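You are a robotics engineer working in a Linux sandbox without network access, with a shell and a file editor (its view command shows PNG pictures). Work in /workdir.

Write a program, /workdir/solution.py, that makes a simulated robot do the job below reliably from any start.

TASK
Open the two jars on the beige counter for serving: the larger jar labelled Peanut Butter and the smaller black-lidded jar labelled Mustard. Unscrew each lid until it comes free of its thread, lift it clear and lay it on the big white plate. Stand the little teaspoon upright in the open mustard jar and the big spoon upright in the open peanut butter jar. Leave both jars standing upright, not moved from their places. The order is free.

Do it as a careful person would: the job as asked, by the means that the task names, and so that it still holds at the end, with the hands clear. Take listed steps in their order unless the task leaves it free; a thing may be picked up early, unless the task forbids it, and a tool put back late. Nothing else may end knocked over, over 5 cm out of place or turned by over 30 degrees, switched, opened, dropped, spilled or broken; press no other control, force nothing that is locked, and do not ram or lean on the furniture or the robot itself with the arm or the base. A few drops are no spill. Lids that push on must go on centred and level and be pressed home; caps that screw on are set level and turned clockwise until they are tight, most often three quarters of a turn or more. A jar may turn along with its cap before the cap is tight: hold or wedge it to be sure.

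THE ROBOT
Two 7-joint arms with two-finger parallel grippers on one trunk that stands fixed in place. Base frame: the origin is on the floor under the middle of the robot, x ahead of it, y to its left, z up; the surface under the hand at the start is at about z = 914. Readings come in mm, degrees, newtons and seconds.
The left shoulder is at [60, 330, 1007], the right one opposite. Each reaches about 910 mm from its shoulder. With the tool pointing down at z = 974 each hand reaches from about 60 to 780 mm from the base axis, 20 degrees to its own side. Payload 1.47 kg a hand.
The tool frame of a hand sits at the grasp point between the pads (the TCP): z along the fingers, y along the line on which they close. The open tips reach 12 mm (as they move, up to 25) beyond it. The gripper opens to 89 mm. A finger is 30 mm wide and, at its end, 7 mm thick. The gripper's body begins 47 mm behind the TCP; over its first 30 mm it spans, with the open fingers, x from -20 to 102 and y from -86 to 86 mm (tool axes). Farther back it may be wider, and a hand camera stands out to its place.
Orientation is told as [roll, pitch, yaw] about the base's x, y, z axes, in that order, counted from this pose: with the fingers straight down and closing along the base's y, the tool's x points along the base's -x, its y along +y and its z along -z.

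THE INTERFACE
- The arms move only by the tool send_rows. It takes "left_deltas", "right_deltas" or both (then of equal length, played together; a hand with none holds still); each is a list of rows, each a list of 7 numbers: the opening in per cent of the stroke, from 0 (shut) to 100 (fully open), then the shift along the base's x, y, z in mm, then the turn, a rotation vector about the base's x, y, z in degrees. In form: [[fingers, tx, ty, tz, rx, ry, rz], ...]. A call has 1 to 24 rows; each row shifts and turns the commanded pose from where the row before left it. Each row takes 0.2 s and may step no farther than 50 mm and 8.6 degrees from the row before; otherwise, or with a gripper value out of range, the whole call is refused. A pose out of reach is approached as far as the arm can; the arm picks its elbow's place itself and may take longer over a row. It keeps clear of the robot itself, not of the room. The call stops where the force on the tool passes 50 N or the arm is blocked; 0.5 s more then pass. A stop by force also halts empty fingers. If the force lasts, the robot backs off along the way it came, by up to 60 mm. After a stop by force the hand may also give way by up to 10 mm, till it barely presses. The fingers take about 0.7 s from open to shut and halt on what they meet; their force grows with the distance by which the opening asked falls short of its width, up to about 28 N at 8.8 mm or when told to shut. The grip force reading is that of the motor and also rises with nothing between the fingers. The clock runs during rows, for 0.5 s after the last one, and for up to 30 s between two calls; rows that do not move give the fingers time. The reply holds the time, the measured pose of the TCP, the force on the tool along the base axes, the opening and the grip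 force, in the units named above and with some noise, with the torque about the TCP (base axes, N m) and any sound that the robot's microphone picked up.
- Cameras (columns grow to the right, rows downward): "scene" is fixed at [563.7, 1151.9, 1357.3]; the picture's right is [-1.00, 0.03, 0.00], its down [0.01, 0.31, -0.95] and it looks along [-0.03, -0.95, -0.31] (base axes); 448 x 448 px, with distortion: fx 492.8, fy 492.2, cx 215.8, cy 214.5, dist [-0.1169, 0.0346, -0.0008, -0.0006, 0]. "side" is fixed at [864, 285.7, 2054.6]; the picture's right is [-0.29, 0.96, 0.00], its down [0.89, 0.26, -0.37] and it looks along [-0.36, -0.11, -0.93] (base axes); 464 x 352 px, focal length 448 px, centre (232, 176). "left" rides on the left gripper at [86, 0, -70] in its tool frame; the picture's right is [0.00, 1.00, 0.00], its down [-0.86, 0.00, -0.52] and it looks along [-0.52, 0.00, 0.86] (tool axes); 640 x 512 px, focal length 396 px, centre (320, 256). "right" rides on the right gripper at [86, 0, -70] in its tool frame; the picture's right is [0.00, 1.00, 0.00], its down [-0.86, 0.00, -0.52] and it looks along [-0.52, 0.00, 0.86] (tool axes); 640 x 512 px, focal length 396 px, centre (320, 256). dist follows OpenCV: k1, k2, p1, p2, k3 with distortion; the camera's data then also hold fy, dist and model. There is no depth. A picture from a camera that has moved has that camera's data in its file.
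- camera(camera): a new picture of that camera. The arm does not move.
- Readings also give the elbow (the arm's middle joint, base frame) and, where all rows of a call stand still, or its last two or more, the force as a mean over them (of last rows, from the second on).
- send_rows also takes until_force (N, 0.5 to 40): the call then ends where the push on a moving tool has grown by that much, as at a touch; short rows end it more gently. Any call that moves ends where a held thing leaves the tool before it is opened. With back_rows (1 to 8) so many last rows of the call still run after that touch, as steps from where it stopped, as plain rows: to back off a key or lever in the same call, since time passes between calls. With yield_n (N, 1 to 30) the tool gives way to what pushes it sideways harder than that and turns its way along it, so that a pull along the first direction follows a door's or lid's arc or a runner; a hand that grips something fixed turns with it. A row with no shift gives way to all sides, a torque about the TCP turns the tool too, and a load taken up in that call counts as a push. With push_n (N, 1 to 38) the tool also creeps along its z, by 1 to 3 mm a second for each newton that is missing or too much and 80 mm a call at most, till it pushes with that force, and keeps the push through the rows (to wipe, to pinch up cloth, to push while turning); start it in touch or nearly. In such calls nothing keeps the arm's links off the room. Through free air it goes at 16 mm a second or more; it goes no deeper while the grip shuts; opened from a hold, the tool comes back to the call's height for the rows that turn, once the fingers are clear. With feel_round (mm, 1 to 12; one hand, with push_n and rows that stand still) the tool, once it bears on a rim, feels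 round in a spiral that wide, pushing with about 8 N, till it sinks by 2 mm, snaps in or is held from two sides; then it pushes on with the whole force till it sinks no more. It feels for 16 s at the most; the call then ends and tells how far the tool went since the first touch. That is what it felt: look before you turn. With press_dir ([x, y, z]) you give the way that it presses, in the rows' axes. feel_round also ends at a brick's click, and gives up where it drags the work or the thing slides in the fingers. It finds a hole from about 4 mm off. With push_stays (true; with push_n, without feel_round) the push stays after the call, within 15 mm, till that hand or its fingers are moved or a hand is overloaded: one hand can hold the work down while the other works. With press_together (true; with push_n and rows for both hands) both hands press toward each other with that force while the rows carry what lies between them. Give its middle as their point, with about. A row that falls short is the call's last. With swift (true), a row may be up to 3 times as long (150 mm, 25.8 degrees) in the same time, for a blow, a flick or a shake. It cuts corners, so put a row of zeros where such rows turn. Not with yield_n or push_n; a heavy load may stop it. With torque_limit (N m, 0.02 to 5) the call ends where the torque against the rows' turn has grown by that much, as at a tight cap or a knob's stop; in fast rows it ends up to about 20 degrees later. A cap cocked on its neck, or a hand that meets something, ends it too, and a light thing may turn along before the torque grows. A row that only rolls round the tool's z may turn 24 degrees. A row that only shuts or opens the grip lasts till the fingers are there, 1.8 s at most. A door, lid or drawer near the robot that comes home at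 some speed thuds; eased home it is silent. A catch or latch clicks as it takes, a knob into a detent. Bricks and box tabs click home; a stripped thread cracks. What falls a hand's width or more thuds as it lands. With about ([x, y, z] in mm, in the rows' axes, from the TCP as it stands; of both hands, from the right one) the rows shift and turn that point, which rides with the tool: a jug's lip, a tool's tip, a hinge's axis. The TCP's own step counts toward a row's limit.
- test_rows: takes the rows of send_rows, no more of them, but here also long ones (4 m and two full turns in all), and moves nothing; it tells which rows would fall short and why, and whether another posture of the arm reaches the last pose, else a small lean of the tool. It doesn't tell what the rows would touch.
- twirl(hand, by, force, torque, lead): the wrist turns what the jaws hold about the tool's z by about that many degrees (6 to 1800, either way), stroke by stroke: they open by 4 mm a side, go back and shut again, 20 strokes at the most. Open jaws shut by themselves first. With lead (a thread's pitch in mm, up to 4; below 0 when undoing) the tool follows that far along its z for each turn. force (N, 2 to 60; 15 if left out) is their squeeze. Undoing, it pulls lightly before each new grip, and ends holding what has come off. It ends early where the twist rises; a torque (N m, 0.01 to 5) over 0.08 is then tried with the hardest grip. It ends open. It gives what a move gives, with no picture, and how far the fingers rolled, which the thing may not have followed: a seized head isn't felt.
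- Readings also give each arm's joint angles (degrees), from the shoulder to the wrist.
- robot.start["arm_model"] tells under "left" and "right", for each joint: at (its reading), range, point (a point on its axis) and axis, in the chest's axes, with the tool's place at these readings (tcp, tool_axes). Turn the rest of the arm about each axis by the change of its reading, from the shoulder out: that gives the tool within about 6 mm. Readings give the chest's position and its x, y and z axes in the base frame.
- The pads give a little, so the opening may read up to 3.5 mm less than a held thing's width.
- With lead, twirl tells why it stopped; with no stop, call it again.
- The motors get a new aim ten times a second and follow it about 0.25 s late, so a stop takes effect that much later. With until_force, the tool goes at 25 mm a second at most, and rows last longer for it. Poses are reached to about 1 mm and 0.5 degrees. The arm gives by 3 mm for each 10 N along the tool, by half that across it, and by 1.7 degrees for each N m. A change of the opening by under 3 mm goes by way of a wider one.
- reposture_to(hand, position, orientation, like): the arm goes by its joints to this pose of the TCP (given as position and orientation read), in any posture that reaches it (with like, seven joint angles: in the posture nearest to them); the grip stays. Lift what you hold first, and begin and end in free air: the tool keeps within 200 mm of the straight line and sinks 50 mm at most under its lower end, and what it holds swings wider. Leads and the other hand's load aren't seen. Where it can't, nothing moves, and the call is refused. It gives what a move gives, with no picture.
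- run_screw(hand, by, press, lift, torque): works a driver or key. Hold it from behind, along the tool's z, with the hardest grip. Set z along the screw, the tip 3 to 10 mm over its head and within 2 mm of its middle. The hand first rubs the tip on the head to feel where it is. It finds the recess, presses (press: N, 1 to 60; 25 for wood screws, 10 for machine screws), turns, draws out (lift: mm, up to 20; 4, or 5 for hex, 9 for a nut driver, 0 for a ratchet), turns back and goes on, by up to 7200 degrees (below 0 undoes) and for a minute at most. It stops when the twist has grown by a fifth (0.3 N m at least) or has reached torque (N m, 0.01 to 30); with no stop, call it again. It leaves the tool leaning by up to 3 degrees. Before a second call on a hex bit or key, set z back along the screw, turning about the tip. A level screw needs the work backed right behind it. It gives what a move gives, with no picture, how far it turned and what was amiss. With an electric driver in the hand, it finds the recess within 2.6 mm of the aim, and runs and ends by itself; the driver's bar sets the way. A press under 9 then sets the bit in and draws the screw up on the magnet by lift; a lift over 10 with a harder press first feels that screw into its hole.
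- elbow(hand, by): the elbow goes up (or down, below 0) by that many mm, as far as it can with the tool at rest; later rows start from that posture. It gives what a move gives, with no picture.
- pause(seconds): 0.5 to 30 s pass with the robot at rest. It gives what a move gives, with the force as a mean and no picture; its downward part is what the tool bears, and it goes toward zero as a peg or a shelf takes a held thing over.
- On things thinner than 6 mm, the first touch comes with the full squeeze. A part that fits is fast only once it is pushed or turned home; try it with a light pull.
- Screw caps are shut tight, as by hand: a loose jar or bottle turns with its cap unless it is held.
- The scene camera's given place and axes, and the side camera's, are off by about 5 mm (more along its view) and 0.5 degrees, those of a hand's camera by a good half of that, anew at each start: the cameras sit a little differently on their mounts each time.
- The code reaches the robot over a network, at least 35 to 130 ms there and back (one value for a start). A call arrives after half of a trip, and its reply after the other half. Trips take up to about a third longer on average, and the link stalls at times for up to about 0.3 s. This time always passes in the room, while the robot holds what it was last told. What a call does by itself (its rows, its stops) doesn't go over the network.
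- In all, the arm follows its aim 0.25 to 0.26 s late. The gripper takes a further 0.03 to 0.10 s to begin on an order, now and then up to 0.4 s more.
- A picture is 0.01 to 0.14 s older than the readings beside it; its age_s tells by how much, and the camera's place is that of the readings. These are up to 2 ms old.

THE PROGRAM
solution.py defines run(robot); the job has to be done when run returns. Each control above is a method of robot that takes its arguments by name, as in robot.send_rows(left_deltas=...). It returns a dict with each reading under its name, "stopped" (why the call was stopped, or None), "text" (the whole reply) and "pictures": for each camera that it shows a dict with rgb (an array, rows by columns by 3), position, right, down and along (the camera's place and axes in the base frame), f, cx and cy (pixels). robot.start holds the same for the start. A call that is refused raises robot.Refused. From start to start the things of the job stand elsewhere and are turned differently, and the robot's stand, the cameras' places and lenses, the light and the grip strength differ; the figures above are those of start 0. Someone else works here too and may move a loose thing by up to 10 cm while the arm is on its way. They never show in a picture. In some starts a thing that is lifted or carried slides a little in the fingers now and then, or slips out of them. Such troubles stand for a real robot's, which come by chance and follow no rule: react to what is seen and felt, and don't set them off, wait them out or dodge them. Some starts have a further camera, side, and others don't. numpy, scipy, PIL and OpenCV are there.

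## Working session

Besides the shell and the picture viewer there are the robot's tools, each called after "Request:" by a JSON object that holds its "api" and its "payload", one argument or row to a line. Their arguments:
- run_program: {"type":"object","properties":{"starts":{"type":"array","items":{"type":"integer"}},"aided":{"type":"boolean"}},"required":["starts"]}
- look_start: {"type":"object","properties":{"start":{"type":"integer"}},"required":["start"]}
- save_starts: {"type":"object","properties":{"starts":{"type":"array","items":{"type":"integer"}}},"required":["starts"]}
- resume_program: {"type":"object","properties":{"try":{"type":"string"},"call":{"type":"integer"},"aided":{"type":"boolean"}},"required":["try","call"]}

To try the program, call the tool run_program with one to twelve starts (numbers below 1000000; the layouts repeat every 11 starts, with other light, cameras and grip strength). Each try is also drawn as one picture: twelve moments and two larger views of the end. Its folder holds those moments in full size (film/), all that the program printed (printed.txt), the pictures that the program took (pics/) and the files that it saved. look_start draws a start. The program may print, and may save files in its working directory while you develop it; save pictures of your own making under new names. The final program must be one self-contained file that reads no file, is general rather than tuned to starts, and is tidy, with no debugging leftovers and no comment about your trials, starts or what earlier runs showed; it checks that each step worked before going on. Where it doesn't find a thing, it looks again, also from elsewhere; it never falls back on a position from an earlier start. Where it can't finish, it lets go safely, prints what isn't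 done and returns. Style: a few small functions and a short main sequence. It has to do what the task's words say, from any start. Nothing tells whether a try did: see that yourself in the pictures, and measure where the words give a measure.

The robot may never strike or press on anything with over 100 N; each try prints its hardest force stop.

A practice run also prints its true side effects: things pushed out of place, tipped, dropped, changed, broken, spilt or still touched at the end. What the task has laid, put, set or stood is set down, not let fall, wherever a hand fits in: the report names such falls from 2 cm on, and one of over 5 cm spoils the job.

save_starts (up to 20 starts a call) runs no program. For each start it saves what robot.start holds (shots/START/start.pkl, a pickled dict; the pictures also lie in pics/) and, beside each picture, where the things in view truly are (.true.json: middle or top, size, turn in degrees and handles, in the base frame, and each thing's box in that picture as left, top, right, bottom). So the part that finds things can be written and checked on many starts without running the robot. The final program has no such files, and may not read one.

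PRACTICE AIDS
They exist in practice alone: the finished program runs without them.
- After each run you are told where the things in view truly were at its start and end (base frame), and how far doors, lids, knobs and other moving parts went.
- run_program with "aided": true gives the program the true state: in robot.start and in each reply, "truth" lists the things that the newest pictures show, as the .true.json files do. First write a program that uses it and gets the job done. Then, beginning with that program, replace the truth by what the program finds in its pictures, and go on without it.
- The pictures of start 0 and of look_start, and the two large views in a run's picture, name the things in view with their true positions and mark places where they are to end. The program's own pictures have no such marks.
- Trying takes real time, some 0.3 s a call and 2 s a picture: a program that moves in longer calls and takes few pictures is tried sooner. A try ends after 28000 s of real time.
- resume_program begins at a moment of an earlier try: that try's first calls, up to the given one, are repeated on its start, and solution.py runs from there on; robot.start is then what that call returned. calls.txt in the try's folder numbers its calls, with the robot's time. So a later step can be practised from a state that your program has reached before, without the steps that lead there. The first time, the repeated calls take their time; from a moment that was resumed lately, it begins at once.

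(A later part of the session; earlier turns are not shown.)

```bash
cd /workdir; ls; ls src dev runs; cat src/a_head.py src/b_arm.py src/c_plan.py
```

```text
dev
pics
runs
shots
solution.py
src
start0
dev:
a.png
b.png
body.py
kin.py
lay.py
lib0.py
m0.png
m1.png
m2.png
m3.png
mont.py
ov.py
ov2.py
ov3.py
ov4.py
spoonviews.pkl
t1.py

runs:
002_start0
003_start0
004_start0
005_start0
006_start0
007_start0
008_start0
009_start0
010_start0
011_start0

src:
a_head.py
b_arm.py
c_plan.py
"""Open the two jars, lay their lids on the plate and stand a spoon in each jar.

One hand holds a jar from the side while the other unscrews its lid from above. Things are
found with the hand cameras, and every motion is planned on a ball model of the arms.
Lengths are in mm and angles in degrees; a pose is a 4 x 4 matrix in the base frame.
"""
import itertools
import math
import warnings
from dataclasses import dataclass

import cv2
import numpy as np
from scipy.optimize import least_squares
from scipy.sparse.csgraph import dijkstra
from scipy.spatial.distance import cdist
from scipy.spatial.transform import Rotation

COUNTER = 914.0
PLATE_RADIUS, PLATE_HEIGHT, WELL_RADIUS, WELL_FLOOR = 134.0, 25.0, 74.0, 6.0
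OPEN = 89.0


@dataclass(frozen=True)
class Jar:
    """A jar with its lid and its spoon; heights count from the counter."""
    name: str
    lid: str
    spoon: str
    radius: float
    rim: float
    hold_height: float
    lid_radius: float
    lid_top: float
    lid_height: float
    spoon_length: float


MUSTARD = Jar("mustard jar", "black lid", "teaspoon", 30, 86, 48, 25.5, 89, 13, 140)
PEANUT = Jar("peanut butter jar", "orange lid", "big spoon", 39, 110, 58, 36.8, 113, 20, 189)
JARS = (MUSTARD, PEANUT)


class Trouble(Exception):
    """A step did not work out."""


# ---------------------------------------------------------------- geometry

def heading(azimuth):
    return np.array([math.cos(math.radians(azimuth)), math.sin(math.radians(azimuth)), 0.0])


def shift(x=0.0, y=0.0, z=0.0):
    pose = np.eye(4)
    pose[:3, 3] = x, y, z
    return pose


def turn(axis, angle):
    pose = np.eye(4)
    pose[:3, :3] = Rotation.from_euler(axis, angle, degrees=True).as_matrix()
    return pose


def aim(azimuth, pitch):
    """Tool turned so that the fingers point to azimuth, pitch below level, camera on top."""
    return turn("z", azimuth) @ turn("y", pitch + 90) @ turn("z", 180)


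def apply(pose, points):
    return points @ np.swapaxes(pose[..., :3, :3], -1, -2) + pose[..., None, :3, 3]


def step_between(start, end):
    """Shift and rotation vector, in base axes, that lead from one pose to another."""
    spin = end[..., :3, :3] @ np.swapaxes(start[..., :3, :3], -1, -2)
    return np.concatenate([end[..., :3, 3] - start[..., :3, 3],
                           Rotation.from_matrix(spin).as_rotvec(degrees=True)], -1)


def tip_reach(gap):
    """How far the finger tips stand beyond the TCP at an opening."""
    return math.sqrt(55 ** 2 - (gap / 2 - 9) ** 2) - 30


# ---------------------------------------------------------------- the arms

# Capsules (link, end, end, radius) of the right arm stretched upward, from its shoulder.
CAPSULES = [
    (0, (0, 0, -120), (0, 0, 0), 56), (0, (0, 0, 0), (0, 80, 0), 52),
    (1, (0, 85, 0), (0, 75, 90), 46), (1, (0, 75, 90), (0, 0, 160), 48),
    (2, (0, 0, 190), (0, 0, 250), 48), (2, (52, 10, 293), (52, -65, 293), 48),
    (3, (52, -70, 293), (-25, -60, 360), 44), (3, (-25, -40, 365), (-25, 0, 400), 46),
    (4, (-25, 0, 420), (-25, 0, 495), 44), (4, (-25, -20, 500), (-25, -65, 570), 32),
    (4, (-25, -65, 600), (-25, -65, 640), 34), (5, (-25, -50, 635), (-25, 20, 635), 42),
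    (5, (-50, 0, 645), (-101, 0, 630), 42), (5, (-101, 0, 660), (-101, 0, 690), 42)]
# Balls (x, y, z, radius) of the hand in the tool frame: body, box at its back, camera.
HAND = [(4, y, -68, 24) for y in (-28, 0, 28)] + [
    (2, -22, -95, 33), (2, 22, -95, 33), (0, -12, -128, 39), (0, 12, -128, 39),
    (0, -10, -162, 42), (0, 10, -162, 42), (92, 0, -78, 22), (60, 0, -104, 14)] + [
    (-42, y, z, 17) for y in (-9, 9) for z in (-85, -104)]
FINGER_BALLS = 8
TOOL_DOWN = np.diag([-1.0, 1.0, -1.0])


def hand_balls(gap):
    """The hand's balls at an opening; those of the fingers come last."""
    tip, half = tip_reach(gap), gap / 2
    links = [(0, side * (half + y), tip - z, 13)
             for side in (-1, 1) for y, z in ((13, 42), (24, 58), (31, 74))]
    fingers = [(x, side * (half + 6), tip - z, 9)
               for side in (-1, 1) for x in (-7, 7) for z in (8, 25)]
    return np.array(HAND + links + fingers, float)


class Kinematics:
    """Joint model of one arm, for many postures at a time."""

    def __init__(self, start, side):
        model, chest = start["arm_model"][side], np.array(start["chest position"])
        self.zero, self.limits = np.array(model["at"]), np.array(model["range"])
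        self.points, self.axes = np.array(model["point"]) + chest, np.array(model["axis"])
        self.axes /= np.linalg.norm(self.axes, axis=1, keepdims=True)
        self.tool = shift(*(chest + model["tcp"]))
        self.tool[:3, :3] = Rotation.from_matrix(np.transpose(model["tool_axes"])).as_matrix()
        self.shoulder = self.points[0]
        self.mirror = 1 if side == "right" else -1
        balls = [(link, *point, radius) for link, a, b, radius in CAPSULES
                 for point in np.linspace(a, b, 2 + int(math.dist(a, b) / 45))]
        balls = np.array(balls)
        self.ball_links, self.ball_radii = balls[:, 0].astype(int), balls[:, 4]
        upright = balls[:, None, 1:4] * (1, self.mirror, 1) + self.shoulder
        self.ball_centres = apply(np.linalg.inv(self.links(np.zeros((1, 7)))[0, self.ball_links]),
                                  upright)

    def links(self, joints):
        """Displacement of each link, (N, 7, 4, 4), for postures (N, 7)."""
        cross = np.cross(np.eye(3), self.axes[:, None])
        angle = np.radians(joints - self.zero)[..., None, None]
        frames = np.tile(np.eye(4), (len(joints), 7, 1, 1))
        frames[..., :3, :3] += np.sin(angle) * cross + (1 - np.cos(angle)) * (cross @ cross)
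        frames[..., :3, 3] = self.points - (frames[..., :3, :3] @ self.points[..., None])[..., 0]
        for link in range(1, 7):
            frames[:, link] = frames[:, link - 1] @ frames[:, link]
        return frames

    def poses(self, joints):
        return self.links(joints)[:, 6] @ self.tool

    def solve(self, joints, targets, rounds):
        """Go from these postures to the target poses by least joint motion, as the arm does."""
        weights = np.repeat([1 / 1000, math.pi / 180], 3)
        for _ in range(rounds):
            frames = self.links(joints)
            tool = frames[:, 6] @ self.tool
            axes = (frames[..., :3, :3] @ self.axes[..., None])[..., 0]
            levers = tool[:, None, :3, 3] - apply(frames, self.points[:, None])[:, :, 0]
            jacobian = np.concatenate([np.cross(axes, levers) / 1000, axes], 2)
            normal = np.swapaxes(jacobian, 1, 2) @ jacobian + 1e-4 * np.eye(6)
            miss = step_between(tool, targets) * weights
            change = np.degrees(jacobian @ np.linalg.solve(normal, miss[..., None]))[..., 0]
            change /= np.maximum(1, np.abs(change).max(1, keepdims=True) / 25)
            joints = np.clip(joints + change, *self.limits.T)
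        miss = np.abs(step_between(self.poses(joints), targets)).max(1)
        return joints, miss < 0.5

    def seeds(self, targets, rng):
        """Random elbow-up postures that face the targets."""
        joints = rng.uniform((-25, 0, -45, 50, -150, -30, -150), (25, 55, 45, 130, 150, 150, 150),
                             (len(targets), 7))
        way = targets[:, :2, 3] - self.shoulder[:2]
        joints[:, 0] += self.mirror * np.degrees(np.arctan2(way[:, 1], way[:, 0]))
        return joints

    def balls(self, joints, gap, load=()):
        """Centres (N, M, 3) and radii (M) of the balls of the links, a load and the hand."""
        frames = self.links(joints)
        riding = np.vstack([np.reshape(load, (-1, 4)), hand_balls(gap)])
        centres = np.concatenate([apply(frames[:, self.ball_links], self.ball_centres)[:, :, 0],
                                  apply(frames[:, 6] @ self.tool, riding[:, :3])], 1)
        return centres, np.concatenate([self.ball_radii, riding[:, 3]])

    def strain(self, joints):
        """Cost of postures that lie near a joint limit, at full stretch or twisted."""
        spare = np.minimum(joints - self.limits[:, 0], self.limits[:, 1] - joints).min(-1)
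        return (np.maximum(0, 14 - spare) ** 2 / 3 + np.maximum(0, 48 - joints[..., 3]) ** 2 / 14
                + np.maximum(0, 25 - np.abs(joints[..., 5])) / 2
                + np.maximum(0, np.abs(joints[..., 2]) - 25) / 8
                + np.maximum(0, np.abs(joints[..., 4]) - 110) / 12)


class Arm:
    """One arm of the robot: its readings, its commanded pose and its simple motions."""

    def __init__(self, robot, side, readings):
        self.robot, self.side, self.readings = robot, side, readings
        self.model = Kinematics(robot.start, side)
        self.commanded, self.opening = self.pose, OPEN
        self.load = ()
        self.other = None

    def reading(self, name):
        return np.array(self.readings[f"{self.side}_{name}"], float)

    @property
    def pose(self):
        pose = shift(*self.reading("position"))
        pose[:3, :3] = turn("xyz", self.reading("orientation"))[:3, :3] @ TOOL_DOWN
        return pose

    @property
    def joints(self):
        return self.reading("joint angles")

    @property
    def gap(self):
        return float(self.reading("finger_gap"))

    def send(self, rows, **options):
        """Play rows; return why they were stopped, or None."""
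        self.readings.update(self.robot.send_rows(**{f"{self.side}_deltas": rows}, **options))
        if self.readings["stopped"]:
            self.commanded = self.pose
        return self.readings["stopped"]

    def follow(self, poses, speed=100, spin=35, **options):
        """Pass through the poses on straight lines, at speed mm and spin degrees a second."""
        rows = []
        for pose in poses:
            step = step_between(self.commanded, pose)
            seconds = max(np.linalg.norm(step[:3]) / speed, np.linalg.norm(step[3:]) / spin)
            count = max(1, math.ceil(seconds / 0.2))
            rows += [[100 * self.opening / OPEN, *(step / count).tolist()]] * count
            self.commanded = pose
        for first in range(0, len(rows), 24):
            stopped = self.send(rows[first:first + 24], **options)
            if stopped:
                return stopped
        return None

    def glide(self, *poses, **options):
        """Like follow, where nothing ought to be in the way."""
        stopped = self.follow(poses, **options)
        if stopped or np.linalg.norm(self.pose[:3, 3] - poses[-1][:3, 3]) > 8:
            raise Trouble(f"the {self.side} hand did not get through: {stopped}")

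    def settle(self, pose):
        """Take out what the tool is still off a pose that it was sent to."""
        self.rest()
        miss = pose[:3, 3] - self.pose[:3, 3]
        if np.linalg.norm(miss) > 0.8:
            self.follow([shift(*miss) @ self.commanded])

    def rest(self):
        """Stand still for a moment; return the mean force on the tool."""
        self.readings.update(self.robot.pause(seconds=0.5))
        return self.reading("mean force")

    def grip(self, opening):
        self.opening = min(opening, OPEN)
        self.send([[100 * self.opening / OPEN, 0, 0, 0, 0, 0, 0]])
        return self.gap

    def swing(self, joints):
        """Go by the joints to a posture."""
        pose = self.model.poses(joints[None])[0]
        with warnings.catch_warnings(action="ignore"):
            angles = Rotation.from_matrix(pose[:3, :3] @ TOOL_DOWN).as_euler("xyz", degrees=True)
        self.readings.update(self.robot.reposture_to(
            hand=self.side, position=pose[:3, 3].tolist(), orientation=angles.tolist(),
            like=joints.tolist()))
        self.commanded = self.pose if self.readings["stopped"] else pose
        if self.readings["stopped"]:
            raise Trouble(f"the {self.side} arm was stopped: {self.readings['stopped']}")


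# ---------------------------------------------------------------- planning

TRUNK = (-85.0, 0.0, 50.0, 2000.0)
PARKED = np.array([-5.0, -25.0, 0.0, 75.0, 0.0, 100.0, -120.0])
ENOUGH_ROOM = 30.0
RNG = np.random.default_rng(0)


@dataclass
class Plan:
    """A series of tool poses with the postures in which an arm goes through them."""
    arm: Arm
    choice: tuple
    poses: np.ndarray
    joints: np.ndarray
    room: float
    cost: float

    @property
    def merit(self):
        return merit(self.room, self.cost)


def merit(room, cost):
    return np.minimum(room, ENOUGH_ROOM) - 3 * np.maximum(0, 10 - room) - cost


def distance_between(first, second):
    """Least distance of each of N ball sets from each of K others; fingers may near fingers."""
    (centres, radii), (others, other_radii) = first, second
    result = np.empty((len(centres), len(others)))
    for index, other in enumerate(others):
        gaps = cdist(centres.reshape(-1, 3), other).reshape(len(centres), len(radii), -1)
        gaps -= radii[:, None] + other_radii
        gaps[:, -FINGER_BALLS:, -FINGER_BALLS:] = np.inf
        result[:, index] = gaps.min((1, 2))
    return result


def room_around(arm, joints, posts, gap, travelling=False):
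    """Clearance of postures from the counter, the arm itself and posts (x, y, radius, top)."""
    centres, radii = arm.model.balls(joints, gap, arm.load if travelling else ())
    links = np.pad(arm.model.ball_links, (0, len(radii) - len(arm.model.ball_links)),
                   constant_values=6)
    posts = np.vstack([posts, TRUNK])
    moving, sizes = centres[:, links > 0], radii[links > 0]
    aside = cdist(moving[..., :2].reshape(-1, 2), posts[:, :2]).reshape(len(joints), -1, len(posts))
    aside, above = aside - posts[:, 2], moving[..., 2:] - COUNTER - posts[:, 3]
    outside = np.hypot(np.maximum(aside, 0), np.maximum(above, 0))
    room = (outside.min(2) - sizes).min(1)
    floor = moving[..., 2] - COUNTER - sizes
    room = np.minimum(room, floor[:, :None if travelling else -FINGER_BALLS].min(1) + 4)
    far, near = links >= 5, links <= 1
    own = np.linalg.norm(centres[:, far, None] - centres[:, None, near], axis=3)
    return np.minimum(room, (own - radii[far, None] - radii[near]).min((1, 2)) - 15)


def room_to_other(arm, joints, gap):
    other = arm.other.model.balls(arm.other.joints[None], arm.other.gap, arm.other.load)
    return distance_between(arm.model.balls(joints, gap, arm.load), other)[:, 0]


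def plans_for(arm, scripts, posts, gap, tries=14):
    """All ways, best first, in which an arm can go through one of the scripts.

    scripts maps a choice to (cost, poses); the arm travels to the first of the poses.
    """
    choices = list(scripts)
    poses = np.array([scripts[choice][1] for choice in choices])
    which = np.repeat(np.arange(len(choices)), tries)
    which = which[np.linalg.norm(poses[which, -1, :3, 3] - arm.model.shoulder, axis=1) < 905]
    joints = arm.model.seeds(poses[which, -1], RNG)[:, None]
    room = np.full(len(which), np.inf)
    for index in reversed(range(poses.shape[1])):
        if not len(which):
            return []
        last = index == poses.shape[1] - 1
        found, good = arm.model.solve(joints[:, 0], poses[which, index], 30 if last else 8)
        good &= arm.model.strain(found) < 30
        if good.any():
            room[good] = np.minimum(room[good], room_around(arm, found[good], posts, gap))
        good &= room > 3
        joints = found[:, None] if last else np.concatenate([found[:, None], joints], 1)
        which, joints, room = which[good], joints[good], room[good]
    cost = arm.model.strain(joints).max(1) + np.abs(joints[:, 0] - arm.joints).max(1) / 80
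    cost += np.abs(np.diff(joints[..., :5], axis=1)).max((1, 2), initial=0) / 15
    plans = [Plan(arm, choices[k], poses[k], q, r, c + scripts[choices[k]][0])
             for k, q, r, c in zip(which, joints, room, cost)]
    return sorted(plans, key=lambda plan: -plan.merit)


def best_of(plans, count, each=2):
    """The first few plans, with only so many for each choice."""
    kept, seen = [], {}
    for plan in plans:
        seen[plan.choice] = seen.get(plan.choice, 0) + 1
        if seen[plan.choice] <= each:
            kept.append(plan)
    return kept[:count]


def find_path(arm, goal, posts):
    """Postures that lead clear of everything to the goal, by a lazily checked road map."""
    def room(joints):
        return np.minimum(room_around(arm, joints, posts, arm.gap, travelling=True),
                          room_to_other(arm, joints, arm.gap) - 10)

    ends = np.array([arm.joints, goal])
    lifted, _ = arm.model.solve(ends, shift(z=100) @ arm.model.poses(ends), 10)
    blend = RNG.dirichlet((1, 1, 0.7), 150) @ np.vstack([lifted, PARKED])
    spread = RNG.normal(0, 1, blend.shape) * (20, 15, 15, 15, 25, 25, 25)
    nodes = np.clip(np.vstack([lifted, PARKED, blend + spread]), *(arm.model.limits + (8, -8)).T)
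    nodes = np.vstack([ends, nodes[room(nodes) > ENOUGH_ROOM]])
    lengths = cdist(nodes, nodes, w=(4, 4, 3, 3, 1, 1, 0.3)) + 15
    spare = np.minimum(room(ends) - 2, 25)
    checked = set()
    for _ in range(400):
        distance, before = dijkstra(lengths, indices=0, return_predecessors=True)
        if not np.isfinite(distance[1]):
            break
        route = [1]
        while route[0] != 0:
            route.insert(0, before[route[0]])
        for a, b in set(itertools.pairwise(route)) - checked:
            way = np.linspace(nodes[a], nodes[b], 3 + int(lengths[a, b] / 4))
            from_ends = cdist(way, ends, w=(4, 4, 3, 3, 1, 1, 0.3))
            if (room(way) < np.minimum((spare + from_ends / 6).min(1), 25)).any():
                lengths[a, b] = lengths[b, a] = 0
                break
            checked.add((a, b))
        else:
            return nodes[route]
    raise Trouble(f"there is no free way for the {arm.side} arm")


def swing_through(arm, start, end):
    """Go along a straight line of the joints, in pieces on which the tool hardly strays."""
    way = np.linspace(start, end, 9)
    places = arm.model.poses(way)[:, :3, 3]
    strays = np.linalg.norm(places - np.linspace(places[0], places[-1], 9), axis=1).max()
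    if strays > 120 or places[:, 2].min() < places[[0, -1], 2].min() - 25:
        swing_through(arm, start, way[4])
        swing_through(arm, way[4], end)
        return
    try:
        arm.swing(end)
    except arm.robot.Refused:
        arm.glide(*arm.model.poses(way[1:]), speed=150)


def travel(arm, goal, posts):
    if np.abs(goal - arm.joints).max() > 1:
        for start, end in itertools.pairwise(find_path(arm, goal, posts)):
            swing_through(arm, start, end)
```

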